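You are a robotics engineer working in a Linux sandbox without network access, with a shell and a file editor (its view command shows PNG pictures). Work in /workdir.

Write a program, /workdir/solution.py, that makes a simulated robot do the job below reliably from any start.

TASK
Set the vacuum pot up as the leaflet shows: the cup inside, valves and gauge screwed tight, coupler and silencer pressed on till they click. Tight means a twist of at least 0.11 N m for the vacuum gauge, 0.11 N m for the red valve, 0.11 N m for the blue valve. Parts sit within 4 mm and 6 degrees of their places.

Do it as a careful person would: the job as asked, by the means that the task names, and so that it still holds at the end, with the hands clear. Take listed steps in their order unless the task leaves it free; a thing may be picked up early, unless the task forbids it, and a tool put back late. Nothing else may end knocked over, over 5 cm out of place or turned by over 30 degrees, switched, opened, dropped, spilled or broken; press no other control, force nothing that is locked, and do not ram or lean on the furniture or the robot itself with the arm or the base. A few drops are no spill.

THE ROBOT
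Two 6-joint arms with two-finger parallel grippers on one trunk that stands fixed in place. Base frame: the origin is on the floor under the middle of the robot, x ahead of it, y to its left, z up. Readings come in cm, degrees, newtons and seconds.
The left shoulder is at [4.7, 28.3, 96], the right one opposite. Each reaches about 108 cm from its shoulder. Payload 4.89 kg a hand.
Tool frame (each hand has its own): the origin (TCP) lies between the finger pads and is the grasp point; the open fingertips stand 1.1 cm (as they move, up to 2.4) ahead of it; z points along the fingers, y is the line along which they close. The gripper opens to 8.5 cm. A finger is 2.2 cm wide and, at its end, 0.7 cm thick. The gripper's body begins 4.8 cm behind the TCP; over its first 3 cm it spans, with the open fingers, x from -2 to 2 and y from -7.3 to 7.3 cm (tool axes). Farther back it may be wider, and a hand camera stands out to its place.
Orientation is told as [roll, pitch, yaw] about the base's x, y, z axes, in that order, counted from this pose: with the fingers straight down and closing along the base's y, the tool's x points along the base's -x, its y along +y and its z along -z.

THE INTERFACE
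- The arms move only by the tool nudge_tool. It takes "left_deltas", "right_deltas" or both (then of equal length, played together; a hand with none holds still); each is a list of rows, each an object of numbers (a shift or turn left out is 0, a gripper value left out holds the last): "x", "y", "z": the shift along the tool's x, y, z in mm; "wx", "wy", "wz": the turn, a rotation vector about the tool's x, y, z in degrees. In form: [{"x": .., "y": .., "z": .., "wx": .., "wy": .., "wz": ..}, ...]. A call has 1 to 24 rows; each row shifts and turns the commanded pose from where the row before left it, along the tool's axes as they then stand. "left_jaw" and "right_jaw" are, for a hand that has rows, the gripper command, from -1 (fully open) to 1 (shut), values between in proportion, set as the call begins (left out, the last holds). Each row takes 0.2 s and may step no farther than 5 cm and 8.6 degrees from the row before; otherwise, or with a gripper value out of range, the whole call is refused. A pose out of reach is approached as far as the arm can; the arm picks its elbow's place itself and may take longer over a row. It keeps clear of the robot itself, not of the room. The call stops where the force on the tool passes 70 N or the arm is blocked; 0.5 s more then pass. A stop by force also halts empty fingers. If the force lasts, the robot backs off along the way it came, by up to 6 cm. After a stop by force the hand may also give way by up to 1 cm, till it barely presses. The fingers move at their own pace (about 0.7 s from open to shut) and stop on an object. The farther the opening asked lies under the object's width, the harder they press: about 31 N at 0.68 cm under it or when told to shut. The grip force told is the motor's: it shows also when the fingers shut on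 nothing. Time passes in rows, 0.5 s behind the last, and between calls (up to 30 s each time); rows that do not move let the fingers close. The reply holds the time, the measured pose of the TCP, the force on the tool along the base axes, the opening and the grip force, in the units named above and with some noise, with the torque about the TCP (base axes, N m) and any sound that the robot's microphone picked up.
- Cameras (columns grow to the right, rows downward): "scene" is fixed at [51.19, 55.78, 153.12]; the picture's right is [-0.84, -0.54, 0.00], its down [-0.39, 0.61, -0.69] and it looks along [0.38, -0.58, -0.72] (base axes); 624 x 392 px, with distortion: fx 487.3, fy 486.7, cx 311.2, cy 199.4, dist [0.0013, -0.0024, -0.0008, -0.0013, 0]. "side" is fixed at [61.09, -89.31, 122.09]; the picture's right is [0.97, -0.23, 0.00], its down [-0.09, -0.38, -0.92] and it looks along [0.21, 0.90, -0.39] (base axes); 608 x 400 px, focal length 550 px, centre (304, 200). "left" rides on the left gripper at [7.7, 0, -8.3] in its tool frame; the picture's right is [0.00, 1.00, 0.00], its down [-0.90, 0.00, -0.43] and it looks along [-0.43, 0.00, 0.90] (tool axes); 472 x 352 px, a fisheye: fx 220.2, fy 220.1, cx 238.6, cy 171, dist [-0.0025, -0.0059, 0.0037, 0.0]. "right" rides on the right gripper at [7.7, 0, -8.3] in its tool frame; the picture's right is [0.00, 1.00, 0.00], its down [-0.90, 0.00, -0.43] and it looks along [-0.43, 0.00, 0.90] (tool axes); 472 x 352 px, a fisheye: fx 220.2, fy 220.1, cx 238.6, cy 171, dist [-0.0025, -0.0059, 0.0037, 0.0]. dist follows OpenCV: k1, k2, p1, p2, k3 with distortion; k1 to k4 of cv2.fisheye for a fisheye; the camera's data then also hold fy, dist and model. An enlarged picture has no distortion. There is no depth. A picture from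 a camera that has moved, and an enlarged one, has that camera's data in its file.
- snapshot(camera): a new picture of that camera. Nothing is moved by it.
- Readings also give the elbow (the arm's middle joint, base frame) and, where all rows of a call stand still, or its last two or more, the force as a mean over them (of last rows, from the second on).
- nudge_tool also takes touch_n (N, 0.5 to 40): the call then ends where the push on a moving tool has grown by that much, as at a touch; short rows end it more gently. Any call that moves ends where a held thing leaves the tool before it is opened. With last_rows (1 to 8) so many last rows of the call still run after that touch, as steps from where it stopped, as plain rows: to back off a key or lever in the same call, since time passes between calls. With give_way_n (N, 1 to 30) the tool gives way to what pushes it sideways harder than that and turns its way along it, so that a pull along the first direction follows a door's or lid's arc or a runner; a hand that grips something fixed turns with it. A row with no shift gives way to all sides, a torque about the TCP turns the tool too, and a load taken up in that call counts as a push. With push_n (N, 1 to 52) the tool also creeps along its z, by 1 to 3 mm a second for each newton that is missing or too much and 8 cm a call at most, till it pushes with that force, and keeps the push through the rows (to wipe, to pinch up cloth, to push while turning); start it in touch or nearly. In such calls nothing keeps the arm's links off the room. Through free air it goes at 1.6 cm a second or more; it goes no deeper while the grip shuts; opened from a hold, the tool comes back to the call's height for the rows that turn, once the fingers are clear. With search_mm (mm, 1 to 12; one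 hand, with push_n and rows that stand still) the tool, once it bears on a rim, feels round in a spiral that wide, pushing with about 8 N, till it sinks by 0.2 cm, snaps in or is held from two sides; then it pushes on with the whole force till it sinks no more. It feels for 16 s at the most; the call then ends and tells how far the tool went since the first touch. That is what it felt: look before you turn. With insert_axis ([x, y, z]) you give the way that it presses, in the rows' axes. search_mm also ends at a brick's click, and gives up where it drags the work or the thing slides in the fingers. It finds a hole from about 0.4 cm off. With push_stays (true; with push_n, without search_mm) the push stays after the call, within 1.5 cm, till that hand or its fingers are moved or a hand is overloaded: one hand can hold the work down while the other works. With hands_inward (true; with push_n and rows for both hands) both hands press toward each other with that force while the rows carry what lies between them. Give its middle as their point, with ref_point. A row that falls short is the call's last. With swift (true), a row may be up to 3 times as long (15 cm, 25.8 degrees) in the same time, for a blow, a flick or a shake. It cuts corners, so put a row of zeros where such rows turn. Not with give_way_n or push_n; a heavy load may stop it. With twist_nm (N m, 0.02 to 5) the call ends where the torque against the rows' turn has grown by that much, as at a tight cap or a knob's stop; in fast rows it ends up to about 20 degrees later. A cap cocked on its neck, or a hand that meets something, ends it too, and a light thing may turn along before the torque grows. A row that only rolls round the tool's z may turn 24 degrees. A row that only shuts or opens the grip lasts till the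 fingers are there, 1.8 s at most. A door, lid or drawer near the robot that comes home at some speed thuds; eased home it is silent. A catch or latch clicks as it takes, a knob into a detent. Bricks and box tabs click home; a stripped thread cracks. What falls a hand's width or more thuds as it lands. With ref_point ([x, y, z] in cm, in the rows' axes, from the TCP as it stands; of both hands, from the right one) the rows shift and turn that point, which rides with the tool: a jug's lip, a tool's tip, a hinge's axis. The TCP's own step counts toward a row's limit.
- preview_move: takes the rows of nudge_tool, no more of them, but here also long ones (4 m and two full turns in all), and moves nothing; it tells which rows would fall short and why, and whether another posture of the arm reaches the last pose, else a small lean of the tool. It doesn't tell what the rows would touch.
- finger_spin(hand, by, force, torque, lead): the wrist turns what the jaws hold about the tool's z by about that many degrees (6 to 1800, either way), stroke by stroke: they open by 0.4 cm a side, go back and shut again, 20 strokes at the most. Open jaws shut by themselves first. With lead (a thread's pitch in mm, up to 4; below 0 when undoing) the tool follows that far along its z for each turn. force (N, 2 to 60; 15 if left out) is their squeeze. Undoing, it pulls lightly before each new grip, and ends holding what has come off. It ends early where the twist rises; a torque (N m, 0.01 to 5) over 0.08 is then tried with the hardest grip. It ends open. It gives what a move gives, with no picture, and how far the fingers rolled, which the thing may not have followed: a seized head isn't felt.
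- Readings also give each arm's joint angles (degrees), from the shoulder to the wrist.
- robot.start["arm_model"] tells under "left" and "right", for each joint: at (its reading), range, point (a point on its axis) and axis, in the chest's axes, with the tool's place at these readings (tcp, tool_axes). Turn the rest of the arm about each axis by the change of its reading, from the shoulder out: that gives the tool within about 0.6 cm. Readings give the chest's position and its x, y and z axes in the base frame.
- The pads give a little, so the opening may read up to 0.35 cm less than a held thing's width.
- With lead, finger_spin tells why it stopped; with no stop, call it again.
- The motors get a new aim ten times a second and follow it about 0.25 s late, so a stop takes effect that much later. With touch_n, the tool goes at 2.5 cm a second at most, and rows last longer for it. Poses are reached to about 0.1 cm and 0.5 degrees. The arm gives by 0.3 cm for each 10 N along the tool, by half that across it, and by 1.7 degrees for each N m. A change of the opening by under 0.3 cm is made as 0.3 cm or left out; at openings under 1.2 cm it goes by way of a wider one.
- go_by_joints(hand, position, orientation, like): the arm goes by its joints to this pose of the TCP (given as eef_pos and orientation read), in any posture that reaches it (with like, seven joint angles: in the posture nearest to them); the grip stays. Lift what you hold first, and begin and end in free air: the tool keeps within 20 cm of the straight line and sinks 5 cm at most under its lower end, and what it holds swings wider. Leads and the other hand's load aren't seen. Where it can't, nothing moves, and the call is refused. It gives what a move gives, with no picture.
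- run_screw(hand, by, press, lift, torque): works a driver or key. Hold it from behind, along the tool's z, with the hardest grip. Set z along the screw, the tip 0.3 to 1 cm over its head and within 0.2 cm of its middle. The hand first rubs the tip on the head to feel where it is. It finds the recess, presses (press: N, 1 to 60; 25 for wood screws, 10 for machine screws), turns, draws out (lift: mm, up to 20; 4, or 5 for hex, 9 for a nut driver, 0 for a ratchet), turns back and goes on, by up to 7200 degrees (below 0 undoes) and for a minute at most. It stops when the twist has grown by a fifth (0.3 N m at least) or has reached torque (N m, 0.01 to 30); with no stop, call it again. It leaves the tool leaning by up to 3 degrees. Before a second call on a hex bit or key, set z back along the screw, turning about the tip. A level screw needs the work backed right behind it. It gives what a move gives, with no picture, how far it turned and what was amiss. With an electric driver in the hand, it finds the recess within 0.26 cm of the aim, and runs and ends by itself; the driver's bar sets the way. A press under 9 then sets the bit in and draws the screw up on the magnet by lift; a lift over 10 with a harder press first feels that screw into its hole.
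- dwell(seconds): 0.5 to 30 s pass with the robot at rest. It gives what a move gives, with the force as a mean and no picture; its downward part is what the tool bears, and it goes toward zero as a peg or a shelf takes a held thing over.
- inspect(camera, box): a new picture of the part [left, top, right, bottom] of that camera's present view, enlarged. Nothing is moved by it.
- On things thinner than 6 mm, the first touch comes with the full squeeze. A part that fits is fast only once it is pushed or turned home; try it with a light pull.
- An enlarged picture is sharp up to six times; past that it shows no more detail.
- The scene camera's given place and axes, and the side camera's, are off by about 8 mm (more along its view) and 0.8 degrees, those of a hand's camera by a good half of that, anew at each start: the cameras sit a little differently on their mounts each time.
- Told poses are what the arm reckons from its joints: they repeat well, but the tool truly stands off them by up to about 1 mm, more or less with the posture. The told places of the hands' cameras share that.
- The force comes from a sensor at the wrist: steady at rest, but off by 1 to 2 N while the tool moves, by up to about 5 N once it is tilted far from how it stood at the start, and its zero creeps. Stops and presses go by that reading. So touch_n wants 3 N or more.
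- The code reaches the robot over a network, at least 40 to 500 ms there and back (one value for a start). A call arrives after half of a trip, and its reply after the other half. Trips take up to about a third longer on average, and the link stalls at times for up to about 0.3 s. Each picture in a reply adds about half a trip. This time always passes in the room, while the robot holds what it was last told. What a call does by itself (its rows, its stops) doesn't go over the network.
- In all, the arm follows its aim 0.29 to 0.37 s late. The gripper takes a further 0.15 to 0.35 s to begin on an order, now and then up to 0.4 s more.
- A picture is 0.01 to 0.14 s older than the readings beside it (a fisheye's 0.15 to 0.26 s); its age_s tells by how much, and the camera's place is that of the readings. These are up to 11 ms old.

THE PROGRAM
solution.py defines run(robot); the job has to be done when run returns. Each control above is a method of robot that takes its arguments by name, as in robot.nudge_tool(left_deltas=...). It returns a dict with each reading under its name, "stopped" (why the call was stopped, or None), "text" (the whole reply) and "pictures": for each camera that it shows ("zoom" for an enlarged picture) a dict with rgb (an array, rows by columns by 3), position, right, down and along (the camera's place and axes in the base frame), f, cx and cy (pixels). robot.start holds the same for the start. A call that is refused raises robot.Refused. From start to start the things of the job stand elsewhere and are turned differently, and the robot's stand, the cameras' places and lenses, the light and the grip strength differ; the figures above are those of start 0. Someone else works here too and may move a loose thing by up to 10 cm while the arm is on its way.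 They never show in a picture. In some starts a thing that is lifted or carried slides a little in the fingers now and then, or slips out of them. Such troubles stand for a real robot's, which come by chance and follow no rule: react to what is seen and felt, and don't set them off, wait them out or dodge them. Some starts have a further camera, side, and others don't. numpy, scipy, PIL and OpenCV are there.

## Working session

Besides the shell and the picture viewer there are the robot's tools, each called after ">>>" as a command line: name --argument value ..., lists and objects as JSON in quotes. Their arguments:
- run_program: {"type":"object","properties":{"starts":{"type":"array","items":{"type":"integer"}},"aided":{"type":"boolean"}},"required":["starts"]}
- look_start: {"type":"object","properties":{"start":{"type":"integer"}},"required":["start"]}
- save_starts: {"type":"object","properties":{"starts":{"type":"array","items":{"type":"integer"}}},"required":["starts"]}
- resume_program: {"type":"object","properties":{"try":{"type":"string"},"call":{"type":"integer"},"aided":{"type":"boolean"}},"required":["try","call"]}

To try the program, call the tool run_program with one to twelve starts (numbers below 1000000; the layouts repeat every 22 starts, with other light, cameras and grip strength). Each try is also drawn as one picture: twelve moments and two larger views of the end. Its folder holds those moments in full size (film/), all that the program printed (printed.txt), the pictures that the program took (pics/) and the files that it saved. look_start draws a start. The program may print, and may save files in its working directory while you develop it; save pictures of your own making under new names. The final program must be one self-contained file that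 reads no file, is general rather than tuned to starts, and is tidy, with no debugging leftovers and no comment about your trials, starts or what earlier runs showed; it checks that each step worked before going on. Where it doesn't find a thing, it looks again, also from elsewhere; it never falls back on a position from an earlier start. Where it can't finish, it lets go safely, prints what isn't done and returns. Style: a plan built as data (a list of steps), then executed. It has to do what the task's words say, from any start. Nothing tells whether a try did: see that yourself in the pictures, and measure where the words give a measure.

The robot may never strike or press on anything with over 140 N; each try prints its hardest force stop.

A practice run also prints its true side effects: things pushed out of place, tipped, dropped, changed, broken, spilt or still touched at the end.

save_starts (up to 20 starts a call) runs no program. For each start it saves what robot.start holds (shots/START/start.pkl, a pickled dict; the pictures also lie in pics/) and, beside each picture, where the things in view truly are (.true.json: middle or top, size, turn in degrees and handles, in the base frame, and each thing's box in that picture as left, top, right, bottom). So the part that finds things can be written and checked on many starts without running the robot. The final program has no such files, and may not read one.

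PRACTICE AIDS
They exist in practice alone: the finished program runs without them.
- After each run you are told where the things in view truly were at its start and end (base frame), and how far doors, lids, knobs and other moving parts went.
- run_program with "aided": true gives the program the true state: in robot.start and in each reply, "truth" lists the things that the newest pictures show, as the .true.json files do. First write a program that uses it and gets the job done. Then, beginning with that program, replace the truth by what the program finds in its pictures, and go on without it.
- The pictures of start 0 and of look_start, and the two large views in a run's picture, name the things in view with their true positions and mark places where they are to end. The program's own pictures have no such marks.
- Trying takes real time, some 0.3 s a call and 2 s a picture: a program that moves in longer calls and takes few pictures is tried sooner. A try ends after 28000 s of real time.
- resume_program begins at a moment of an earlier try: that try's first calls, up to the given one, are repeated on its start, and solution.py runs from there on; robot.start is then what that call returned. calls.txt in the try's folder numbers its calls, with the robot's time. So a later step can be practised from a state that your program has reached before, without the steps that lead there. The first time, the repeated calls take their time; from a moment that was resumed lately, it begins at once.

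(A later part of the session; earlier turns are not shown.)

```bash
cd /workdir && cat src/c_view.py src/d_shape.py src/e_fit.py
```

```text
# ---------------------------------------------------------------- pictures

class View:
    """An enlarged picture from a hand camera, with that camera's corrected place."""

    def __init__(self, picture, tool, opening, mount, cast):
        self.rgb = picture["rgb"].astype(np.float32)
        self.size = np.array(self.rgb.shape[1::-1])
        self.tool, self.opening = tool, opening
        self.told = Pose(picture["position"], axes(picture["along"], picture["right"]))
        self.f, self.centre = picture["f"], np.array([picture["cx"], picture["cy"]])
        self.blurred = {}
        self.remount(mount)
        red, green, blue = np.moveaxis(self.soft(1.0) + 6, -1, 0)
        self.tints = np.log(np.dstack([red / green, blue / green, (red + green + blue) / 255])) - np.float32(cast)

    def remount(self, mount):
        """mount: the camera's shift (cm) and turn (degrees) on the hand, in tool axes."""
        self.camera = Pose(self.told.p + self.tool.R @ mount[:3],
                           turn(self.tool.R @ mount[3:]) @ self.told.R)

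    def project(self, points):
        q = self.camera.local(points)
        return q[..., :2] / np.maximum(q[..., 2:], 0.5) * self.f + self.centre

    def shows(self, pixels, border=3):
        return ((pixels > border) & (pixels < self.size - 1 - border)).all(-1)

    def soft(self, sigma):
        if sigma not in self.blurred:
            self.blurred[sigma] = cv2.GaussianBlur(self.rgb, (0, 0), sigma)
        return self.blurred[sigma]

    def normals(self, points, tangents):
        """Pixels of points on edges, and the directions across these edges in the picture."""
        pixels = self.project(points)
        along = unit(self.project(points + 0.01 * tangents) - pixels)
        return pixels, along[..., ::-1] * [1, -1]

    def find_edges(self, pixels, normals, reach):
        """The best edge within reach of each pixel, along its normal, and its contrast."""
        steps = np.arange(-reach - 1, reach + 1.01, 0.5)
        profile = sample(self.soft(1.0), pixels[:, None] + normals[:, None] * steps[:, None])
        slope = np.linalg.norm(profile[:, 2:] - profile[:, :-2], axis=2)
        steps = steps[1:-1]
        peak = (slope[:, 1:-1] >= slope[:, :-2]) & (slope[:, 1:-1] >= slope[:, 2:])
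        worth = np.sqrt(slope[:, 1:-1]) * peak * (1 - 0.6 * (steps[1:-1] / reach) ** 2)
        k, i = worth.argmax(1) + 1, np.arange(len(pixels))
        a, b, c = slope[i, k - 1], slope[i, k], slope[i, k + 1]
        fine = np.clip(0.5 * (a - c) / np.minimum(a - 2 * b + c, -1e-6), -1, 1)
        return pixels + normals * (steps[k] + 0.5 * fine)[:, None], b * peak[i, k - 1]

    def edge_score(self, pixels, normals, scale):
        """How well each of a batch of outlines lies on edges: 0 to 1."""
        image = self.soft(scale)
        step = sample(image, pixels + scale * normals) - sample(image, pixels - scale * normals)
        contrast = np.sqrt((step * step).sum(-1))
        return (contrast / (contrast + 14) * self.shows(pixels)).mean(-1)


def sample(image, pixels):
    pixels = np.clip(pixels, -9, 9999).astype(np.float32)
    return cv2.remap(image, pixels, None, cv2.INTER_LINEAR, borderMode=cv2.BORDER_REPLICATE)


def camera_of(tool):
    return tool @ CAMERA


def enlarge(arm, point, radius):
    """An enlarged picture of a ball of that radius round the point."""
    lens = arm.link.robot.start["pictures"][arm.side]
    height, width = lens["rgb"].shape[:2]
    q = camera_of(arm.pose).local(point)
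    middle = unit(q[:2]) * math.radians(between(q, UP)) * lens["f"] + [lens["cx"], lens["cy"]]
    half = max(lens["f"] * math.atan(radius / np.linalg.norm(q)), 25)
    middle = np.clip(middle, half, np.array([width, height]) - half)
    box = [int(round(n)) for n in (*(middle - half), *(middle + half))]
    picture = arm.link.call("inspect", camera=arm.side, box=box)["pictures"]["zoom"]
    return View(picture, arm.pose, arm.opening, arm.mount, arm.cast)


def search(score, start, spread, rounds=8, batch=240):
    """Cross-entropy search for the best value of a score that takes a batch of guesses."""
    random = np.random.default_rng(1)
    best, mean, cover = np.array(start, float), np.array(start, float), np.diag(np.square(spread, dtype=float))
    for _ in range(rounds):
        guesses = np.vstack([best, random.multivariate_normal(mean, cover, batch, check_valid="ignore")])
        scores = score(guesses)
        elite = guesses[np.argsort(-scores)[:batch // 10]]
        best, mean = elite[0], elite.mean(0)
        cover = 0.75 * np.atleast_2d(np.cov(elite.T)) + 0.25 * cover
    return best, scores.max()


def polish(outline, start, reaches, stiffness=0.0):
    """Fits outline(x), a list of (view, points, tangents), to the edges in the views.

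    Gives x and the share of the outline that then lies on an edge."""
    x = start = np.array(start, float)
    for reach in reaches:
        found = []
        for view, points, tangents in outline(x):
            pixels, normals = view.normals(points, tangents)
            edges, contrast = view.find_edges(pixels, normals, reach)
            shown = view.shows(pixels)
            found.append((edges, normals, np.clip((contrast - 3) / 6, 0, 1) * shown, shown))

        def misses(x):
            return np.concatenate([((edges - view.project(points)) * normals).sum(1)
                                   for (view, points, _), (edges, normals, _, _) in zip(outline(x), found)])

        weights, shown = (np.concatenate([f[i] for f in found]) for i in (2, 3))
        x = least_squares(lambda x: np.r_[misses(x) * weights, (x - start) * stiffness], x,
                          loss="cauchy", f_scale=max(0.5, reach / 5), max_nfev=12).x
    return x, ((np.abs(misses(x)) < 1.5) & (weights > 0.2)).sum() / max(shown.sum(), 0.5 * len(shown))


def line(a, b, count):
    a, b = np.array(a, float), np.array(b, float)
    t = (np.arange(count)[:, None] + 0.5) / count
    return a + t * (b - a), np.tile(unit(b - a), (count, 1))


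def joined(pieces):
    return tuple(np.concatenate(column) for column in zip(*pieces))


def pad_outline(opening, signs):
    """The edges of the finger pads that the hand's own camera sees, in the tool frame."""
    y, tip = opening / 2, tip_depth(opening)
    front, rear = tip - 0.5, tip - PAD_LENGTH
    points, tangents = joined([
        line([-1.1, y, front], [-1.1, y, rear + 0.3], 24),
        line([-0.65, y, tip], [0.65, y, tip], 14),
        line([1.09, y + 0.152, front], [1.09, y + 0.152, rear + 0.3], 24),
        line([1.09, y + 0.657, front], [1.09, y + 0.657, rear + 0.7], 24),
        line([1.09, y + 0.25, rear], [1.09, y + 0.55, rear], 8)])
    return joined([(points * [1, s, 1], tangents * [1, s, 1]) for s in signs])


def mount_from_fingers(shots):
    """The camera's true seat on the hand, from (view, finger signs) pairs that show the pads."""
    outlines = []
    for view, signs in shots:
        view.remount(np.zeros(6))
        points, tangents = pad_outline(view.opening, signs)
        outlines.append((view, view.tool(points), tangents @ view.tool.R.T))

    def score(shifts, scale):
        total = 0
        for view, points, tangents in outlines:
            pixels = view.project(points - (shifts @ view.tool.R.T)[:, None])
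            total += view.edge_score(pixels, view.normals(points, tangents)[1], scale)
        return total

    def outline(mount):
        for view, _, _ in outlines:
            view.remount(mount)
        return outlines

    seeds = [search(lambda s: score(s, 5.0), CAMERA.axis * depth, [0.45] * 3, 6, 400)[0]
             for depth in (-1.0, 0.0, 1.0)]
    shifts = [search(lambda s: score(s, 2.0), seed, [0.12] * 3, 5) for seed in seeds]
    shift = max(shifts, key=lambda found: found[1])[0]
    return polish(outline, np.r_[shift, 0, 0, 0], (6, 4, 3, 2), [0, 0, 0, 0.5, 0.5, 0.5])


def calibrate(arm):
    """Finds how the hand's camera sits; tells how much of the pads' outline was seen."""
    shots = []
    for opening, groups in ((2.0, [(-1, 1)]), (FULL_OPENING, [(-1,), (1,)])):
        arm.grip(opening)
        for signs in groups:
            middle = [0, np.mean(signs) * (opening / 2 + 0.3), tip_depth(opening) - 1.9]
            shots.append((enlarge(arm, arm.pose(middle), 2.7), signs))
    arm.mount, share = mount_from_fingers(shots)
    return share



# ---------------------------------------------------------------- shapes (cm; z is a thing's axis)

# Colour: middle and half-width of log(red / green), log(blue / green) and log(brightness / table's).
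COLOURS = {
    "table": ((-0.15, -0.17, -0.20), (0.15, 0.16, 1.10)),
    "wood": ((0.36, -0.36, 0.05), (0.16, 0.18, 0.90)),
    "steel": ((0.06, -0.06, 0.10), (0.12, 0.12, 1.30)),
    "white": ((0.06, -0.03, 0.80), (0.14, 0.14, 0.50)),
    "black": ((0.05, -0.02, -1.10), (0.18, 0.18, 0.70)),
    "brass": ((0.28, -1.12, -0.30), (0.20, 0.42, 1.20)),
    "bronze": ((0.42, -0.68, -0.35), (0.16, 0.22, 0.80)),
    "red": ((1.15, -0.13, -0.20), (0.45, 0.20, 1.00)),
    "rubber": ((0.80, -0.40, -0.05), (0.30, 0.22, 0.90)),
    "pink": ((0.62, 0.18, 0.50), (0.28, 0.18, 0.70)),
    "blue": ((-0.45, 0.62, -0.20), (0.35, 0.38, 1.10)),
}
GAP_CAP = 3.0


def circle(count):
    angles = 2 * np.pi * (np.arange(count) + 0.5) / count
    return np.column_stack([np.cos(angles), np.sin(angles), np.zeros(count)])


def scatter(count):
    """Points spread evenly over the unit square, as two columns."""
    k = np.arange(count)[:, None]
    return (k + 0.5) / count, k * 0.618034 % 1


def polygon_gap(corners, points):
    """Signed distance of points from a polygon."""
    sides = np.roll(corners, -1, 0) - corners
    x, y = points[:, :1] - corners[:, 0], points[:, 1:2] - corners[:, 1]
    dx, dy = sides.T
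    t = np.clip((x * dx + y * dy) / (dx * dx + dy * dy), 0, 1)
    crossed = ((y < 0) != (y < dy)) & ((x * dy < y * dx) == (dy > 0))
    return np.sqrt(((x - t * dx) ** 2 + (y - t * dy) ** 2).min(1)) * (1 - 2 * (crossed.sum(1) % 2))


class Turned:
    """A solid of revolution. profile: its corners (radius, height, colour of the face that follows),
    outwards along the bottom and then upwards; rims: the corners that show as edges."""

    def __init__(self, profile, rims=(), hub=(0, 0, 0)):
        self.corners = np.array([corner[:2] for corner in profile], float)
        self.colours = [corner[2] if corner[2:] else None for corner in profile]
        self.rims, self.hub = self.corners[list(rims)], np.array(hub, float)
        self.section = np.where(self.corners[:, :1] == 0, self.corners - [9, 0], self.corners)
        self.hull = np.vstack([self.hub + r * circle(20) + z * UP for r, z in self.corners])

    def faces(self):
        for a, b, colour in zip(self.corners, np.roll(self.corners, -1, 0), self.colours):
            if a[0] + b[0] > 0:
                yield a, b - a, colour

    def gap(self, points):
        q = points - self.hub
        return polygon_gap(self.section, np.column_stack([np.hypot(q[:, 0], q[:, 1]), q[:, 2]]))

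    def skin(self, density):
        for (r, z), (dr, dz), colour in self.faces():
            area = math.pi * (2 * r + dr) * math.hypot(dr, dz)
            t, angle = scatter(math.ceil(area * density(colour)) + 5)
            out = np.hstack([np.cos(2 * np.pi * angle), np.sin(2 * np.pi * angle), 0 * t])
            yield self.hub + (r + t * dr) * out + (z + t * dz) * UP, unit(dz * out - dr * UP), colour

    def edges(self, eye):
        for r, z in self.rims:
            out = circle(int(np.clip(30 * r, 16, 90)))
            yield self.hub + r * out + z * UP, np.cross(UP, out)
        eye = eye - self.hub
        for (r, z), (dr, dz), colour in self.faces():
            if colour and dz > 0.5:
                cosine = (r + dr / dz * (eye[2] - z)) / max(math.hypot(*eye[:2]), 1e-6)
                for sign in (-1, 1) if abs(cosine) < 0.95 else ():
                    out = heading(bearing(eye) + sign * math.degrees(math.acos(cosine)))
                    foot = self.hub + r * out + z * UP
                    yield line(foot, foot + dr * out + dz * UP, int(dz / 0.16))


class Prism:
    """A convex polygon (anticlockwise) drawn out from one height to another."""

    def __init__(self, corners, low, high, colour=None):
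        self.corners, self.low, self.high, self.colour = np.array(corners, float), low, high, colour
        self.foot = np.column_stack([self.corners, np.full(len(corners), low)])
        self.rise = (high - low) * UP
        self.hull = np.vstack([self.foot, self.foot + self.rise])

    def sides(self):
        return zip(self.foot, np.roll(self.foot, -1, 0))

    def gap(self, points):
        across = polygon_gap(self.corners, points)
        along = np.maximum(self.low - points[:, 2], points[:, 2] - self.high)
        return np.where((across > 0) & (along > 0), np.hypot(across, along), np.maximum(across, along))

    def skin(self, density):
        middle = self.foot.mean(0)
        for a, b in self.sides():
            s, t = scatter(math.ceil(np.linalg.norm(np.cross(b - a, self.rise)) * density(self.colour)))
            yield a + s * (b - a) + t * self.rise, unit(np.cross(b - a, UP)) + 0 * s, self.colour
            s, t = scatter(math.ceil(np.cross(a - middle, b - middle)[2] / 2 * density(self.colour)))
            fan = middle + np.sqrt(s) * (a + t * (b - a) - middle)
            yield fan, -UP + 0 * s, self.colour
            yield fan + self.rise, UP + 0 * s, self.colour

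    def edges(self, eye=None, spacing=0.25):
        for a, b in self.sides():
            for start, end in ((a, b), (a + self.rise, b + self.rise), (a, a + self.rise)):
                yield line(start, end, int(np.clip(np.linalg.norm(end - start) / spacing, 2, 30)))


def block(x, y, z, colour=None):
    return Prism([(x[0], y[0]), (x[1], y[0]), (x[1], y[1]), (x[0], y[1])], *z, colour)


def rod(radius, low, high, hub=(0, 0, 0)):
    return Turned([(0, low), (radius, low), (radius, high), (0, high)], hub=hub)


class Shape:
    """A thing's solid, with spots on its skin to compare with pictures.

    keyed: whether a turn about its axis shows. stress: colours that count for more."""

    def __init__(self, pieces, keyed=False, stress=None):
        self.pieces, self.keyed = pieces, keyed
        self.boxes = [(piece.hull.min(0) - GAP_CAP, piece.hull.max(0) + GAP_CAP) for piece in pieces]
        self.hull = np.vstack([piece.hull for piece in pieces])
        self.height = self.hull[:, 2].max()
        self.middle = UP * self.height / 2
        self.radius = np.linalg.norm(self.hull - self.middle, axis=1).max()
        if stress is not None:
            self.spots, self.normals, self.tones, self.tolerances = self.dotted(stress)

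    def dotted(self, stress, count=320):
        def faces(scale):
            return [face for piece in self.pieces
                    for face in piece.skin(lambda colour: scale * stress.get(colour, 1)) if face[2]]

        scale = 20 * count / sum(len(spots) for spots, _, _ in faces(20))
        return joined([(spots, normals, *(np.tile(c, (len(spots), 1)) for c in COLOURS[colour]))
                       for spots, normals, colour in faces(scale)])

    def gap(self, points):
        gaps = np.full(len(points), GAP_CAP)
        for piece, (low, high) in zip(self.pieces, self.boxes):
            near = ((points > low) & (points < high)).all(1)
            if near.any():
                gaps[near] = np.minimum(gaps[near], piece.gap(points[near]))
        return gaps

    def edges(self, eye):
        return joined([edge for piece in self.pieces for edge in piece.edges(eye)])


def gap(points, solids):
    """How far points are from the nearest of the (shape, pose) pairs, up to GAP_CAP."""
    listed = points.reshape(-1, 3)
    gaps = np.full(len(listed), GAP_CAP)
    for shape, pose in solids:
        near = ((listed - pose(shape.middle)) ** 2).sum(1) < (shape.radius + GAP_CAP) ** 2
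        if near.any():
            gaps[near] = np.minimum(gaps[near], shape.gap(pose.local(listed[near])))
    return gaps.reshape(points.shape[:-1])


def in_sight(points, eye, solids):
    """Which of the points the eye sees past the solids."""
    way, left = unit(eye - points), np.linalg.norm(eye - points, axis=1) - 1
    seen, gone = np.ones(len(points), bool), np.full(len(points), 0.12)
    for _ in range(32):
        live = np.flatnonzero(seen & (gone < left))
        gaps = gap(points[live] + way[live] * gone[live, None], solids)
        seen[live] = gaps > -0.04
        gone[live] += np.maximum(gaps + 0.07, 0.14)
    return seen


def valve_shape(colour):
    hexagon = [1.1 * heading(60 * k)[:2] for k in range(6)]
    return Shape([
        Prism(hexagon, 0, 1.1, "steel"), Prism(hexagon, 3.3, 4.3, "steel"),
        Turned([(0, 1.1), (0.9, 1.1, "steel"), (1.1, 1.72), (1.14, 1.72, colour), (1.14, 2.62),
                (1.1, 2.62, "steel"), (0.9, 3.3), (0, 3.3)], rims=(3, 4)),
        Turned([(0, 4.3), (0.42, 4.3, "brass"), (0.42, 5.25), (0.3, 5.4, "brass"), (0, 5.4)], rims=(3,)),
        block((1.2, 1.68), (-0.52, 0.52), (0.86, 3.74), colour)],
        keyed=True, stress={colour: 2.5, "brass": 6})


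def stud_shape(name, washer):
    return Turned([(0, 1.2), (1.65, 1.2), (1.65, 1.3, washer), (1.02, 1.3), (1.0, 1.7, "brass"), (0.5, 1.7, "brass"),
                   (0.5, 2.5), (0.4, 2.65, "brass"), (0, 2.65)], rims=(2, 7), hub=STUDS[name])


STUDS = {"gauge": 4.5 * heading(90), "blue valve": 4.5 * heading(210), "red valve": 4.5 * heading(330)}
SHAPES = {
    "pot": Shape([Turned([(0, 0), (7.4, 0), (7.4, 8.1), (8.03, 8.1), (8.03, 8.5, "steel"), (7.17, 8.5),
                          (7.17, 0.5), (3.35, 0.5), (3.35, 1.2, "steel"), (2.65, 1.2), (2.65, 0.9), (0, 0.9)],
                         rims=(4, 5, 8, 9))], stress={}),
    "gasket": Shape([Turned([(8.15, 0), (8.65, 0, "rubber"), (8.65, 1.8, "rubber"), (8.4, 1.8, "rubber"),
                             (8.15, 1.5), (8.15, 1.08, "rubber"), (7.0, 1.08), (7.0, 0.7), (8.15, 0.7)],
                            rims=(1, 2, 6, 7))], stress={}),
    "lid": Shape([Turned([(0, 0), (8.1, 0), (8.1, 1.2), (0, 1.2)], rims=(2,)),
                  Turned([(0, 1.2), (1.2, 1.2, "black"), (1.2, 3.3, "black"), (0.9, 3.6, "black"), (0, 3.6)]),
                  stud_shape("gauge", "black"), stud_shape("blue valve", "blue"), stud_shape("red valve", "red")],
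                 keyed=True, stress={"red": 4, "blue": 4, "brass": 2}),
    "cup": Shape([Turned([(0, 0), (2.3, 0), (2.85, 6), (2.66, 6), (2.5, 4.3, "pink"), (0, 4.3)],
                         rims=(1, 2, 3, 4))], stress={}),
    "gauge": Shape([Turned([(0, 0), (0.86, 0, "brass"), (0.86, 1.1), (0.7, 1.1, "brass"), (0.7, 3.3, "black"),
                            (2.5, 3.3, "black"), (2.5, 4.9), (2.55, 4.9), (2.55, 5.4), (2.25, 5.4, "white"),
                            (0, 5.4)], rims=(5, 7, 8, 9))], stress={"white": 2, "brass": 2}),
    "red valve": valve_shape("red"),
    "blue valve": valve_shape("blue"),
    "silencer": Shape([Turned([(0, 0), (0.45, 0, "brass"), (0.87, 0, "brass"), (0.87, 1.35), (0.82, 1.35, "bronze"),
                               (0.58, 3.3), (0.35, 3.5, "bronze"), (0, 3.5)], rims=(1, 2, 3, 6))],
                      stress={"brass": 1.5}),
    "coupler": Shape([Turned([(0, 0), (0.45, 0, "steel"), (0.95, 0), (1.02, 0.35, "steel"), (1.02, 1.7),
                              (0.95, 1.7, "steel"), (0.95, 2.3, "steel"), (0.42, 2.7, "steel"), (0.42, 4.5, "steel"),
                              (0, 4.5)], rims=(1, 2, 6, 8))], stress={}),
    "board": Shape([block((-14.5, 14.5), (-2.5, 2.5), (0, 0.9), "wood")]
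                   + [rod(radius, 0.9, 1.9, (x, 0, 0)) for x, radius in
                      ((-8.5, 0.4), (-2.0, 0.4), (3.45, 0.4), (8.4, 0.3), (12.9, 0.3))], keyed=True, stress={}),
}

# The fingers' frame: its x is the tool's y, its y the tool's z.
FINGER_FRAME = Pose(np.zeros(3), np.column_stack([Y, UP, X]))
HAND_BODY = Shape([block((-2.1, 2.1), (-4.2, 4.2), (-11.4, -4.8)), rod(3.9, -20, -9.5), rod(6.0, -30, -18.5),
                   block((-5.5, -3.0), (-1.9, 1.9), (-13.1, -9.5)), block((3.0, 10.3), (-2.0, 2.0), (-12.4, -7.8))])


@lru_cache
def fingers(opening):
    y, tip = opening / 2, tip_depth(opening)
    outlines = [([(y, tip), (y, tip - PAD_LENGTH), (y + 0.66, tip - PAD_LENGTH), (y + 0.66, tip)], PAD_HALF),
                ([(y + 0.6, tip - 0.7), (y + 0.2, tip - 4.6), (y + 1.9, tip - 4.6), (y + 1.45, tip - 0.9)], PAD_HALF),
                ([(y + 0.3, tip - 3.9), (0.8, -5.0), (0.8, -9.0), (6.8, -9.0), (6.8, -6.6),
                  (y + 3.4, tip - 4.3), (y + 1.7, tip - 3.2)], 1.95)]
    return Shape([Prism((np.array(corners) * [sign, 1])[::sign], -half, half)
                  for corners, half in outlines for sign in (1, -1)])


# ---------------------------------------------------------------- finding a shape in pictures

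@dataclass
class Sighting:
    pose: Pose
    colour: float
    outline: float

    @property
    def worth(self):
        return self.colour + self.outline


def likeness(tints, tones, tolerances):
    return 1 / (1 + (((tints - tones) / tolerances) ** 2).sum(-1) ** 2)


def colour_match(shape, turns, places, views, usable, every=1):
    """For a batch of poses: how well the skin's colours, and not its surroundings', match the views.

    usable(view, pixels) tells which of the spots may be looked at."""
    spots, normals, tones, tolerances = (a[::every].astype(np.float32) for a in (
        shape.spots, shape.normals, shape.tones, shape.tolerances))
    turns = np.swapaxes(turns, -1, -2).astype(np.float32)
    spots, normals = spots @ turns + places[:, None].astype(np.float32), normals @ turns
    inside = around = seen = beside = whole = 0
    for view in views:
        facing = (normals * unit(view.camera.p - places - shape.middle @ turns)[:, None].astype(np.float32)).sum(-1)
        pixels = view.project(spots)
        shown = view.shows(pixels) * usable(view, pixels)
        front, limb = np.maximum(facing, 0), shown * (np.abs(facing) < 0.3)
        inside += (front * shown * likeness(sample(view.tints, pixels), tones, tolerances)).sum(1)
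        halo = sample(view.tints, view.project(spots + 0.35 * normals))
        around += (limb * likeness(halo, tones, tolerances)).sum(1)
        seen, beside = seen + (front * shown).sum(1), beside + limb.sum(1)
        whole = np.maximum(whole, front.sum(1))
    return inside / np.maximum(seen, 0.3 * whole + 1e-6) - 0.5 * around / (beside + 3)


def nudged(shape, pose, x):
    """Turns and places of a pose shifted by x[:3] and turned about its middle by x[3:]."""
    rotvec = x[..., 3:]
    if not shape.keyed:
        rotvec = rotvec - (rotvec @ pose.axis)[..., None] * pose.axis
    turns = turn(rotvec) @ pose.R
    return turns, pose(shape.middle) + x[..., :3] - turns @ shape.middle


def moved(shape, pose, x):
    return Pose(*nudged(shape, pose, x)[::-1])


def visible_edges(shape, pose, view, others):
    points, tangents = shape.edges(pose.local(view.camera.p))
    seen = view.shows(view.project(pose(points))) & in_sight(pose(points), view.camera.p, [(shape, pose)] + others)
    return points[seen], tangents[seen]


def refine(shape, pose, views, others, spread, rough=True):
    """The shape's pose near a guess. spread: how far off that may be (cm three times, degrees three times)."""
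    spread = np.array(spread, float)
    blocking = {view: others + [(fingers(round(view.opening, 1)), view.tool @ FINGER_FRAME)] for view in views}
    guess = pose

    def strayed(turns, places):
        shift = places + turns @ shape.middle - guess(shape.middle)
        return np.concatenate([shift, np.degrees(np.cross(guess.axis, turns[..., 2]))], -1) / spread

    def cues():
        lifted = pose(shape.spots + 0.05 * shape.normals)
        averted = ((shape.normals @ pose.R.T) @ unit(views[0].camera.p - pose.p)) < 0
        spots = {view: in_sight(lifted, view.camera.p, blocking[view] + [(shape, pose)])
                 | (averted & in_sight(lifted, view.camera.p, blocking[view])) for view in views}
        return (lambda view, _: spots[view]), [(view, *visible_edges(shape, pose, view, blocking[view])) for view in views]

    for scale, blur in ((1.0, 0.12), (0.35, 0.05)) if rough else ((0.5, 0.06),):
        if shape.keyed and blur < 0.1:
            turns = pose.R @ turn(np.arange(0, 360, 10)[:, None] * UP)
            scores = colour_match(shape, turns, pose.p + 0 * turns[:, 0], views, lambda *_: True)
            pose = Pose(pose.p, turns[(scores + 0.02 * turns[..., 0] @ pose.R[:, 0]).argmax()])
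        usable, edges = cues()

        def score(xs):
            turns, places = nudged(shape, pose, xs)
            total = colour_match(shape, turns, places, views, usable) - 0.004 * (strayed(turns, places) ** 2).sum(1)
            for view, points, tangents in edges:
                if len(points) > 10:
                    pixels = view.project(points @ np.swapaxes(turns, 1, 2) + places[:, None])
                    width = round(max(1.0, blur * view.f / np.linalg.norm(view.camera.p - pose.p)))
                    across = view.normals(pose(points), tangents @ pose.R.T)[1]
                    total += view.edge_score(pixels, across, width) / len(views)
            return total

        pose = moved(shape, pose, search(score, np.zeros(6), spread * scale, 7, 160)[0])
    usable, edges = cues()
    edges = [edge for edge in edges if len(edge[1]) > 10]
    if not edges:
        return Sighting(pose, 0.0, 0.0)

    def outline(x):
        there = moved(shape, pose, x)
        return [(view, there(points), tangents @ there.R.T) for view, points, tangents in edges]

    x, share = polish(outline, np.zeros(6), (5, 3, 2), 1.5 / spread)
    pose = moved(shape, pose, x)
    return Sighting(pose, colour_match(shape, pose.R[None], pose.p[None], views, usable)[0], share)
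```

```bash
cd /workdir && cat dev/b.sh dev/hooks.py dev/off.py dev/t1.py dev/lay.py
```

```text
#!/bin/bash
cd /workdir; cat src/[a-y]_*.py dev/hooks.py "$@" > solution.py

# ---- development hooks
import pickle, time
np.set_printoptions(suppress=True, linewidth=200, precision=2)
TRUTH = {}
_LOG = open('log.txt', 'w')
def log(*a): print(*a, file=_LOG, flush=True)
_call = Link.call
def _logged(self, control, **kw):
    t = time.time()
    rep = _call(self, control, **kw)
    self.n = getattr(self, 'n', 0) + 1
    for th in rep.get('truth') or []: TRUTH[th['name']] = th
    if control != 'inspect':
        h = kw.get('hand') or ('left' if 'left_deltas' in kw else 'right')
        l = self.readings
        extra = ' / '.join(x for x in rep['text'].split('\n') if not x.startswith(('left_', 'right_', 'chest', 'clock', 'left joints', 'right joints', 'stops so far')))
        opt = {k: (len(v) if 'deltas' in k else (round(v, 2) if isinstance(v, float) else v)) for k, v in kw.items() if k != 'hand'}
        log(f'  [{self.n}] {l["clock"]} {control[:6]}', ' '.join(f'{k.replace("_deltas","").replace("left_","").replace("right_","")}={v}' for k, v in opt.items()), l[h + '_eef_pos'], l[h + '_orientation'], 'F', l[h + '_wrist_force'], 'M', l[h + '_moment'], 'w', l[h + '_width'], l[h + '_gripper_force'], '|', extra[:700])
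    return rep
Link.call = _logged
_enlarge = enlarge
TAG = ['']
def enlarge(arm, point, radius):
    v = _enlarge(arm, point, radius)
    name = f'v{arm.link.n:03d}{TAG[0]}'
    pic = dict(rgb=v.rgb.astype(np.uint8), position=v.told.p, along=v.told.axis, right=v.told.R[:, 0], f=v.f, cx=v.centre[0], cy=v.centre[1])
    pickle.dump(dict(pic=pic, tool=(v.tool.p, v.tool.R), opening=v.opening, mount=arm.mount, side=arm.side, truth=dict(TRUTH), point=np.array(point), radius=radius), open(name + '.pkl', 'wb'))
    v.name = name
    return v
def look_pose(point, yaw, elev, dist):
    along = heading(yaw) * math.cos(math.radians(elev)) - UP * math.sin(math.radians(elev))
    cam = Pose(np.array(point) - along * dist, axes(along, heading(yaw + 90)))
    return cam @ CAMERA.inverse()
def down(p, yaw=0., tilt=0., toward=None):
    R = turn(UP * yaw) @ FINGERS_DOWN
    return Pose(p, turn(heading((yaw if toward is None else toward) - 90) * tilt) @ R)
def tc(name): return np.array(TRUTH[name]['centre'], float)
def ring(c, r, n=60, a0=0, a1=360):
    a = np.radians(a0 + (np.arange(n) + .5) * (a1 - a0) / n)
    return np.array(c) + r * np.stack([np.cos(a), np.sin(a), 0 * a], 1), np.stack([-np.sin(a), np.cos(a), 0 * a], 1)
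def setup(robot):
    link = Link(robot); link.n = 0
    for side in SIDES:
        if side not in robot.start['pictures']: robot.start['pictures'][side] = robot.snapshot(camera=side)['pictures'][side]
    for th in robot.start.get('truth') or []: TRUTH[th['name']] = th
    return link, Arm(link, 'left'), Arm(link, 'right')
def tilted(arm, p, tilt, roll=0., toward=None):
    out = arm.outward(p) if toward is None else toward
    z = -UP * math.cos(math.radians(tilt)) + out * math.sin(math.radians(tilt))
    return Pose(p, axes(z, -out) @ turn(UP * roll))
def up(P, h): return P.shifted(UP * h)
def refresh(arm, *names):
    for c in ('scene', 'side'): arm.link.call('snapshot', camera=c)
    for n in names: log('   TRUTH', n, TRUTH[n]['centre'], TRUTH[n]['yaw'], TRUTH[n]['tilt'], TRUTH[n]['foot_top_z'])
def stud(k): 
    t = TRUTH['pot lid']; return np.array([*t['centre'][:2], t['foot_top_z'][0]]) + 4.5 * heading(t['yaw'] + dict(black=90, blue=210, red=330)[k])
def snap(arm, name, point=None, r=5):
    TAG[0] = name; return enlarge(arm, arm.pose([0, 0, 2]) if point is None else point, r)

def lid_on(R, yaw):
    for k in range(4):
        refresh(R, 'pot lid', 'vacuum pot'); lid = tc('pot lid'); pot = tc('vacuum pot')
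        if lid[2] > 80: return
        g = down([lid[0], lid[1], 78.0], wrap(TRUTH['pot lid']['yaw']))
        R.go(up(g, 14), up(g, 4), opening=4, rest=2); R.go(g, step=2); R.grip(0)
        q = down([pot[0], pot[1], 78.0 + 8.9], yaw)
        if R.go(up(g, 12), up(q, 3), up(q, 1.5), step=3, rest=2)['stopped']: continue
        R.go(up(q, -.5), step=.4, touch_n=10); R.grip(4); R.go(up(R.aim, 6), rest=2)
import glob, sys
exec(''.join(open(f).read() for f in sorted(glob.glob('/workdir/src/[a-y]_*.py'))))
import pickle, time
np.set_printoptions(suppress=True, linewidth=200, precision=3)
def load(f, mount=None):
    d = pickle.load(open(f, 'rb'))
    v = View(d['pic'], Pose(*d['tool']), d['opening'], d['mount'] if mount is None else mount, d.get('cast', np.zeros(3))); v.d = d; v.name = f.split('/')[-1][:-4]
    return v
def ring(c, r, n=60, a0=0, a1=360):
    a = np.radians(a0 + (np.arange(n) + .5) * (a1 - a0) / n)
    return np.array(c) + r * np.stack([np.cos(a), np.sin(a), 0 * a], 1), np.stack([-np.sin(a), np.cos(a), 0 * a], 1)
def img(v, pts=(), gain=1.4, sc=1.0, col=(255, 255, 0), label=None):
    im = cv2.resize(np.clip(v.rgb * gain, 0, 255).astype(np.uint8), None, fx=sc, fy=sc, interpolation=cv2.INTER_CUBIC if sc > 1 else cv2.INTER_AREA)
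    for P in pts:
        for p in (v.project(P) + .5) * sc - .5: cv2.circle(im, tuple(np.round(np.clip(p, -1e3, 1e4) * 16).astype(int)), 12, col, -1, cv2.LINE_AA, 4)
    cv2.putText(im, label or getattr(v, 'name', ''), (3, 12), 0, .42, (255, 255, 255))
    return im
def sheet(ims, out='/tmp/a.png', cols=3):
    h = max(i.shape[0] for i in ims); w = max(i.shape[1] for i in ims); rows = -(-len(ims) // cols)
    S = np.zeros((rows * h, cols * w, 3), np.uint8)
    for k, i in enumerate(ims): S[(k // cols) * h:(k // cols) * h + i.shape[0], (k % cols) * w:(k % cols) * w + i.shape[1]] = i
    cv2.imwrite(out, S[:, :, ::-1])
def plane(v, O, U, W, ru, rw, px, step=.5, gain=1.4):
    a = np.arange(ru[0], ru[1], px); b = np.arange(rw[0], rw[1], px)
    im = np.clip(sample(v.rgb, v.project(np.array(O, float) + a[None, :, None] * np.array(U) + b[:, None, None] * np.array(W))) * gain, 0, 255).astype(np.uint8); ov = im.copy()
    for a in np.arange(np.ceil(ru[0] / step) * step, ru[1], step):
        x = int(round((a - ru[0]) / px)); cv2.line(ov, (x, 0), (x, im.shape[0]), (255, 255, 0), 1); cv2.putText(im, '%g' % round(a, 2), (x + 2, 10), 0, .35, (255, 255, 0))
    for a in np.arange(np.ceil(rw[0] / step) * step, rw[1], step):
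        y = int(round((a - rw[0]) / px)); cv2.line(ov, (0, y), (im.shape[1], y), (255, 255, 0), 1); cv2.putText(im, '%g' % round(a, 2), (0, y - 2), 0, .35, (255, 255, 0))
    return cv2.addWeighted(im, .78, ov, .22, 0)
def runviews(n, pat='*'): return [load(f) for f in sorted(glob.glob(f'/workdir/runs/{n}*/v*{pat}.pkl'))]

NAMES = {'pot': 'vacuum pot', 'gasket': 'gasket', 'lid': 'pot lid', 'cup': 'silicone cup', 'gauge': 'vacuum gauge', 'red valve': 'red valve', 'blue valve': 'blue valve', 'silencer': 'silencer', 'coupler': 'hose coupler', 'board': 'fittings board'}
def views(n, run='006'):
    vs = runviews(f'{run}_start{n}'); m = {v.d['side']: v.d['mount'] for v in vs}
    for v in vs: v.remount(m[v.d['side']])
    return vs
def drawn(v, shape, pose, others=(), crop=None, **kw):
    pts, _ = visible_edges(shape, pose, v, list(others) + [(fingers(round(v.opening, 1)), v.tool @ FINGER_FRAME)])
    return img(v, [pose(pts)] if len(pts) else [], **kw)
def boxmid(name, pose):
    h = SHAPES[name].hull; return pose((h.min(0) + h.max(0)) / 2)
from off import *
def attitudes(name, t):
    if name in ('pot','gasket','cup') or (name=='gauge' and t['tilt']<20): return [np.eye(3)]
    if name in ('lid','board'): return [turn(UP*t['yaw'])]
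    tilt=t['tilt']
    return [turn(UP*y)@turn(Y*tilt)@turn(UP*s) for y in range(0,360,15) for s in ((90,150,210,270) if 'valve' in name else (0,))]
name=sys.argv[1]; S=SHAPES[name]; ims=[]; stats={}
for n in range(10):
    vs=views(n); t=vs[-1].d['truth'][NAMES[name]]; c=np.array(t['centre'])
    use=[v for v in vs if v.name.endswith(NAMES[name].replace(' ',''))] or sorted([v for v in vs if v.name.endswith('sur')],key=lambda v:np.linalg.norm(v.project(c)-236))[:2]
    Rs=np.array(attitudes(name,t)); ps=c-Rs@S.middle
    t0=time.time()
    k=colour_match(S,Rs,ps,use,lambda v,p:1).argmax()
    f=refine(S,Pose(ps[k],Rs[k]),use,[],[.4,.4,.4,8,8,10] if S.radius<6 else [.4,.4,.4,1,1,3])
    print(n,'err',(boxmid(name,f.pose)-c).round(2),'tilt',round(between(f.pose.axis,UP),1),t['tilt'],'col %.2f out %.2f'%(f.colour,f.outline),'%.1fs'%(time.time()-t0))
    ims.append(drawn(use[0],S,f.pose,sc=.66))
    for v in use:
        P=f.pose(S.spots+.05*S.normals); ok=in_sight(P,v.camera.p,[(S,f.pose)])&v.shows(v.project(P))&((S.normals@f.pose.R.T)@unit(v.camera.p-c)>.35)
        T=sample(v.tints,v.project(f.pose(S.spots))[None])[0]
        for cn,(mu,_) in COLOURS.items():
            m=ok&(np.abs(S.tones-mu).sum(1)<1e-6)
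            if m.any(): stats.setdefault(cn,[]).append(T[m])
for cn,a in stats.items():
    a=np.vstack(a); print(cn,len(a),*[np.percentile(a[:,i],[5,25,50,75,95]).round(2) for i in range(3)])
sheet(ims,cols=5,out='/tmp/%s.png'%name.replace(' ',''))
from off import *
import json
def truth(n):
    T={}
    for f in glob.glob(f'/workdir/shots/{n}/pics/*.true.json'):
        for t in json.load(open(f))['things']: T[t['name']]=t
    return T
if __name__=='__main__':
  ims=[]
  B=dict(L=np.array([6,42.]),R=np.array([6,-42.]))
  for n in range(20):
    T=truth(n); im=np.full((55*4,90*4,3),255,np.uint8)
    P=lambda p:(int((45-p[1])*4),int((107-p[0])*4))
    c=lambda k:np.array(T[k]['centre'][:2])
    pot=c('vacuum pot')
    for k,r,col in (('vacuum pot',8.1,(90,90,90)),('gasket',8.7,(230,100,0)),('pot lid',8.1,(0,180,180)),('silicone cup',2.8,(255,0,200)),('vacuum gauge',2.5,(0,0,0)),('red valve',2.2,(255,0,0)),('blue valve',2.2,(0,0,255)),('hose coupler',1.8,(120,120,120)),('silencer',1.5,(180,140,0))):
        if k in T: cv2.circle(im,P(c(k)),int(r*4),col,2 if r>3 else -1)
    b=T['fittings board']; u=heading(b['yaw'])[:2]; w=heading(b['yaw']+90)[:2]
    cv2.polylines(im,[np.array([P(c('fittings board')+s*14.5*u+t*2.5*w) for s,t in((1,1),(1,-1),(-1,-1),(-1,1))])],True,(140,90,50),2)
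    for s in B.values():
        cv2.circle(im,P(s),int(86.5*4),(0,200,0),1)
    cv2.putText(im,str(n),(3,14),0,.5,(0,0,0)); cv2.rectangle(im,(0,0),im.shape[1::-1],(0,0,0)); ims.append(im)
  sheet(ims,cols=4)
```

```bash
cd /workdir && ls runs && ls runs/006_start0 && cat dev/e3.py dev/e4.py dev/e11.py dev/e12.py dev/t2.py && cd dev && python lay.py
```

```text
002_start0
003_start0
004_start0
005_start0
006_start0
006_start1
006_start2
006_start3
006_start4
006_start5
006_start6
006_start7
006_start8
006_start9
007_start0
008_start0
009_start0
010_start0
011_start0
012_start0
013_start0
014_start0
015_start0
016_start0
017_start0
018_start0
calls.txt
film
film.png
pics
printed.txt
solution.py
v002sur.pkl
v003sur.pkl
v005cal.pkl
v007cal.pkl
v008cal.pkl
v010sur.pkl
v011sur.pkl
v014sur.pkl
v015sur.pkl
v017cal.pkl
v019cal.pkl
v020cal.pkl
v022sur.pkl
v023sur.pkl
v025silencer.pkl
v027silencer.pkl
v029hosecoupler.pkl
v031hosecoupler.pkl
v033redvalve.pkl
v035redvalve.pkl
v038vacuumgauge.pkl
v040vacuumgauge.pkl
v042bluevalve.pkl
v044bluevalve.pkl
def run(robot):
    link, L, R = setup(robot)
    print(L.upper, L.fore, L.offset, L.knuckle, L.hand, R.offset, L.roll(L.pose), R.roll(R.pose))
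    R.go(down([72,-25,100]), rest=2); TAG[0]='cal'
    t=time.process_time(); print(calibrate(R), R.mount, time.process_time()-t)
    pot = tc('vacuum pot'); lid = tc('pot lid')
    TAG[0]='lid'
    for yaw, el, d in ((10,50,22),(50,35,24),(-20,25,22)):
        R.go(look_pose(lid, yaw, el, d), rest=2); enlarge(R, lid, 9); enlarge(R, lid+[-4,-2,0], 2.5); enlarge(R, lid, 2.5)
    R.go(R.aim.at_height(98)); TAG[0]='pot'
    for yaw, el, d in ((20,60,27),(50,30,30)):
        R.go(look_pose(pot+[0,0,4], yaw, el, d), rest=2); enlarge(R, pot+[0,0,2], 10); enlarge(R, pot+[0,0,-4], 4); enlarge(R, pot+[0,0,4.3]+heading(yaw+90)*7.5, 2.5)
    o = R.outward(pot); g = pot*[1,1,0]+[0,0,83.2]-o*7.6
    G = down(g, bearing(o)+90)
    R.go(G.at_height(92), opening=4); R.go(G, step=2, touch_n=8); R.grip(0)
    R.go(R.aim.shifted(UP*1.0), step=.3, rest=3); R.go(G, step=.3, rest=3)
    for k in range(3): R.go(R.aim.shifted([-2.4,0,0]), step=.6)
    R.grip(4); R.go(R.aim.shifted(UP*12))
def run(robot):
    link, L, R = setup(robot)
    for arm, ys in ((L, (12, 36)), (R, (-8, -30))):
        for k, y in enumerate(ys):
            arm.go(down([77, y, 104]), rest=2); TAG[0] = 'sur'
            for x in (68, 89): enlarge(arm, [x, y, 75], 16)
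            if k == 0:
                TAG[0] = 'cal'; print('CAL', arm.side, calibrate(arm), arm.mount)
        if arm is L: L.go(down([62, 42, 104]))
    TAG[0] = 'pre'
    for arm in (R, L):
        names = [n for n in ('red valve', 'blue valve', 'hose coupler', 'silencer', 'vacuum gauge') if (tc(n)[1] > 0) == (arm is L)]
        for n in sorted(names, key=lambda n: tc(n)[1]):
            c = tc(n); TAG[0] = n.replace(' ', '')
            for dy in (-8, 8):
                P = down(c + [-1, dy, 14])
                for t in (0, 8, 16, 24):
                    cam = c + [-8 - t / 4, dy, 22]
                    P = down([0, 0, 0], 0, t); P = P.shifted(cam - P(CAMERA.p))
                    if arm.slack(P) > 1: break
                arm.go(P, rest=2); enlarge(arm, c, 4.5)
        if arm is R: R.go(down([62, -42, 100]))
def run(robot):
    link, L, R = setup(robot)
    refresh(R, 'pot lid', 'silencer', 'blue valve')
    g = down([73.9, -30.3, 76.7], 0); R.go(up(g, 8), up(g, 4), opening=3.5, rest=2); R.go(g, step=1, touch_n=5); R.grip(0); R.go(up(g, 1), up(g, 1).shifted([-3, -4, 0]), g.shifted([-3, -4, 0]), step=1); R.grip(3.5); R.go(up(R.aim, 6))
    a = unit(heading(210) - UP * .14); part = Pose(np.array([78.6, -31.4, 74.75]) - 1.75 * a, axes(a, UP))
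    al = math.radians(15)
    z = -part.R[:, 0] * math.cos(al) - a * math.sin(al)
    tip = part([-.5, 0, 1.15])
    g = Pose(tip - z * tip_depth(1.8), axes(z, -a)); log('pick', R.slack(g), R.roll(g))
    hold = part.inverse() @ g
    R.go(up(g, 6), up(g, 4), opening=2.8, rest=2); R.go(g, step=.5, touch_n=5); snap(R, 'pick'); assert R.grip(0) > 1
    R.go(up(g, 18), step=3, rest=2); refresh(R, 'silencer'); snap(R, 'hand')
    s = stud('blue'); log(s)
    seat = Pose(s + UP * 6.0, axes(UP, heading(25 + 180)))
    q = seat @ hold; log('place', R.slack(q), R.roll(q), q.axis)
    R.go(up(q, 8).shifted(-8 * q.axis), up(q, 2.), rest=2); refresh(R, 'silencer'); snap(R, 'hover')
    R.go(up(q, -.3), step=.2, touch_n=4); refresh(R, 'silencer')
    ax = [float(v) for v in -R.aim.R[2]]
    R.play([R.aim] * 3, push_n=4, search_mm=4, insert_axis=ax); refresh(R, 'silencer'); snap(R, 'on')
    R.grip(3); refresh(R, 'silencer'); snap(R, 'free')
    R.go(R.aim.shifted(-5 * R.aim.axis), step=2); R.go(up(R.aim, 8)); refresh(R, 'silencer', 'pot lid')
    g = down(s + UP * (6.0 + 3.5 + tip_depth(0.3)), 20)
    R.go(up(g, 4), up(g, 1.8), opening=0, rest=2); R.go(up(g, -.3), step=.2, touch_n=3); refresh(R, 'silencer')
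    for f in (6, 10, 15, 20, 25, 32):
        R.play([R.aim] * 3, push_n=f); refresh(R, 'silencer')
    R.go(up(R.aim, 4))
def run(robot):
    link, L, R = setup(robot)
    for k in range(3):
        refresh(R, 'pot lid', 'vacuum pot'); lid = tc('pot lid'); pot = tc('vacuum pot')
        g = tilted(R, [lid[0], lid[1], 76.1], 35); g = g.shifted(-g.axis * 2.1)
        R.go(up(g, 14), up(g, 4), opening=4, rest=2); R.go(g, step=2); R.grip(0)
        q = g.shifted(flat(pot - lid) + UP * 8.9)
        if R.go(up(g, 12), up(q, 3), up(q, 1.5), step=3, rest=2)['stopped']: continue
        refresh(R, 'pot lid')
        R.go(up(q, -.5), step=.4, touch_n=8); break
    refresh(R, 'pot lid', 'gasket', 'vacuum pot')
    for d in ([3, -4, 0], [3, -6, 0], [0, 10, 0], [0, 10, 0], [-4, -12, 0]):
        R.go(R.aim.shifted(d), step=.8); refresh(R, 'pot lid', 'gasket', 'vacuum pot', 'silicone cup')
    R.grip(4); R.go(up(R.aim, 6), rest=2); refresh(R, 'pot lid', 'gasket', 'vacuum pot', 'silicone cup')
from off import *
ims=[]
for name,n in (('red valve',2),('red valve',4),('red valve',7),('blue valve',3),('blue valve',0),('blue valve',5)):
    S=SHAPES[name]; vs=views(n); t=vs[-1].d['truth'][NAMES[name]]; c=np.array(t['centre'])
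    use=[v for v in vs if v.name.endswith(NAMES[name].replace(' ',''))]
    Rs=np.array([turn(UP*y)@turn(Y*90)@turn(UP*s) for y in range(0,360,15) for s in (90,270)]); ps=c-Rs@S.middle
    k=colour_match(S,Rs,ps,use,lambda v,p:1).argmax()
    f=refine(S,Pose(ps[k],Rs[k]),use,[],[.4,.4,.4,8,8,10]); P=f.pose
    lev=unit(flat(P.R[:,0])); print(name,n,t['centre'],t['yaw'],t['foot_top_z'],'axis z',P([0,0,2.7])[2].round(2),'lever elev',round(90-between(P.R[:,0],UP)))
    for v in use:
        ims.append(plane(v,P.p,P.axis,lev,(-.4,5.8),(-1.5,2.2),.0125)); e=P.local(v.camera.p); cv2.putText(ims[-1],'eye along %.0f side %.0f up %.0f'%(e[2],(v.camera.p-P.p)@lev,v.camera.p[2]-P.p[2]),(30,30),0,.5,(255,255,255))
sheet(ims,cols=3)
```

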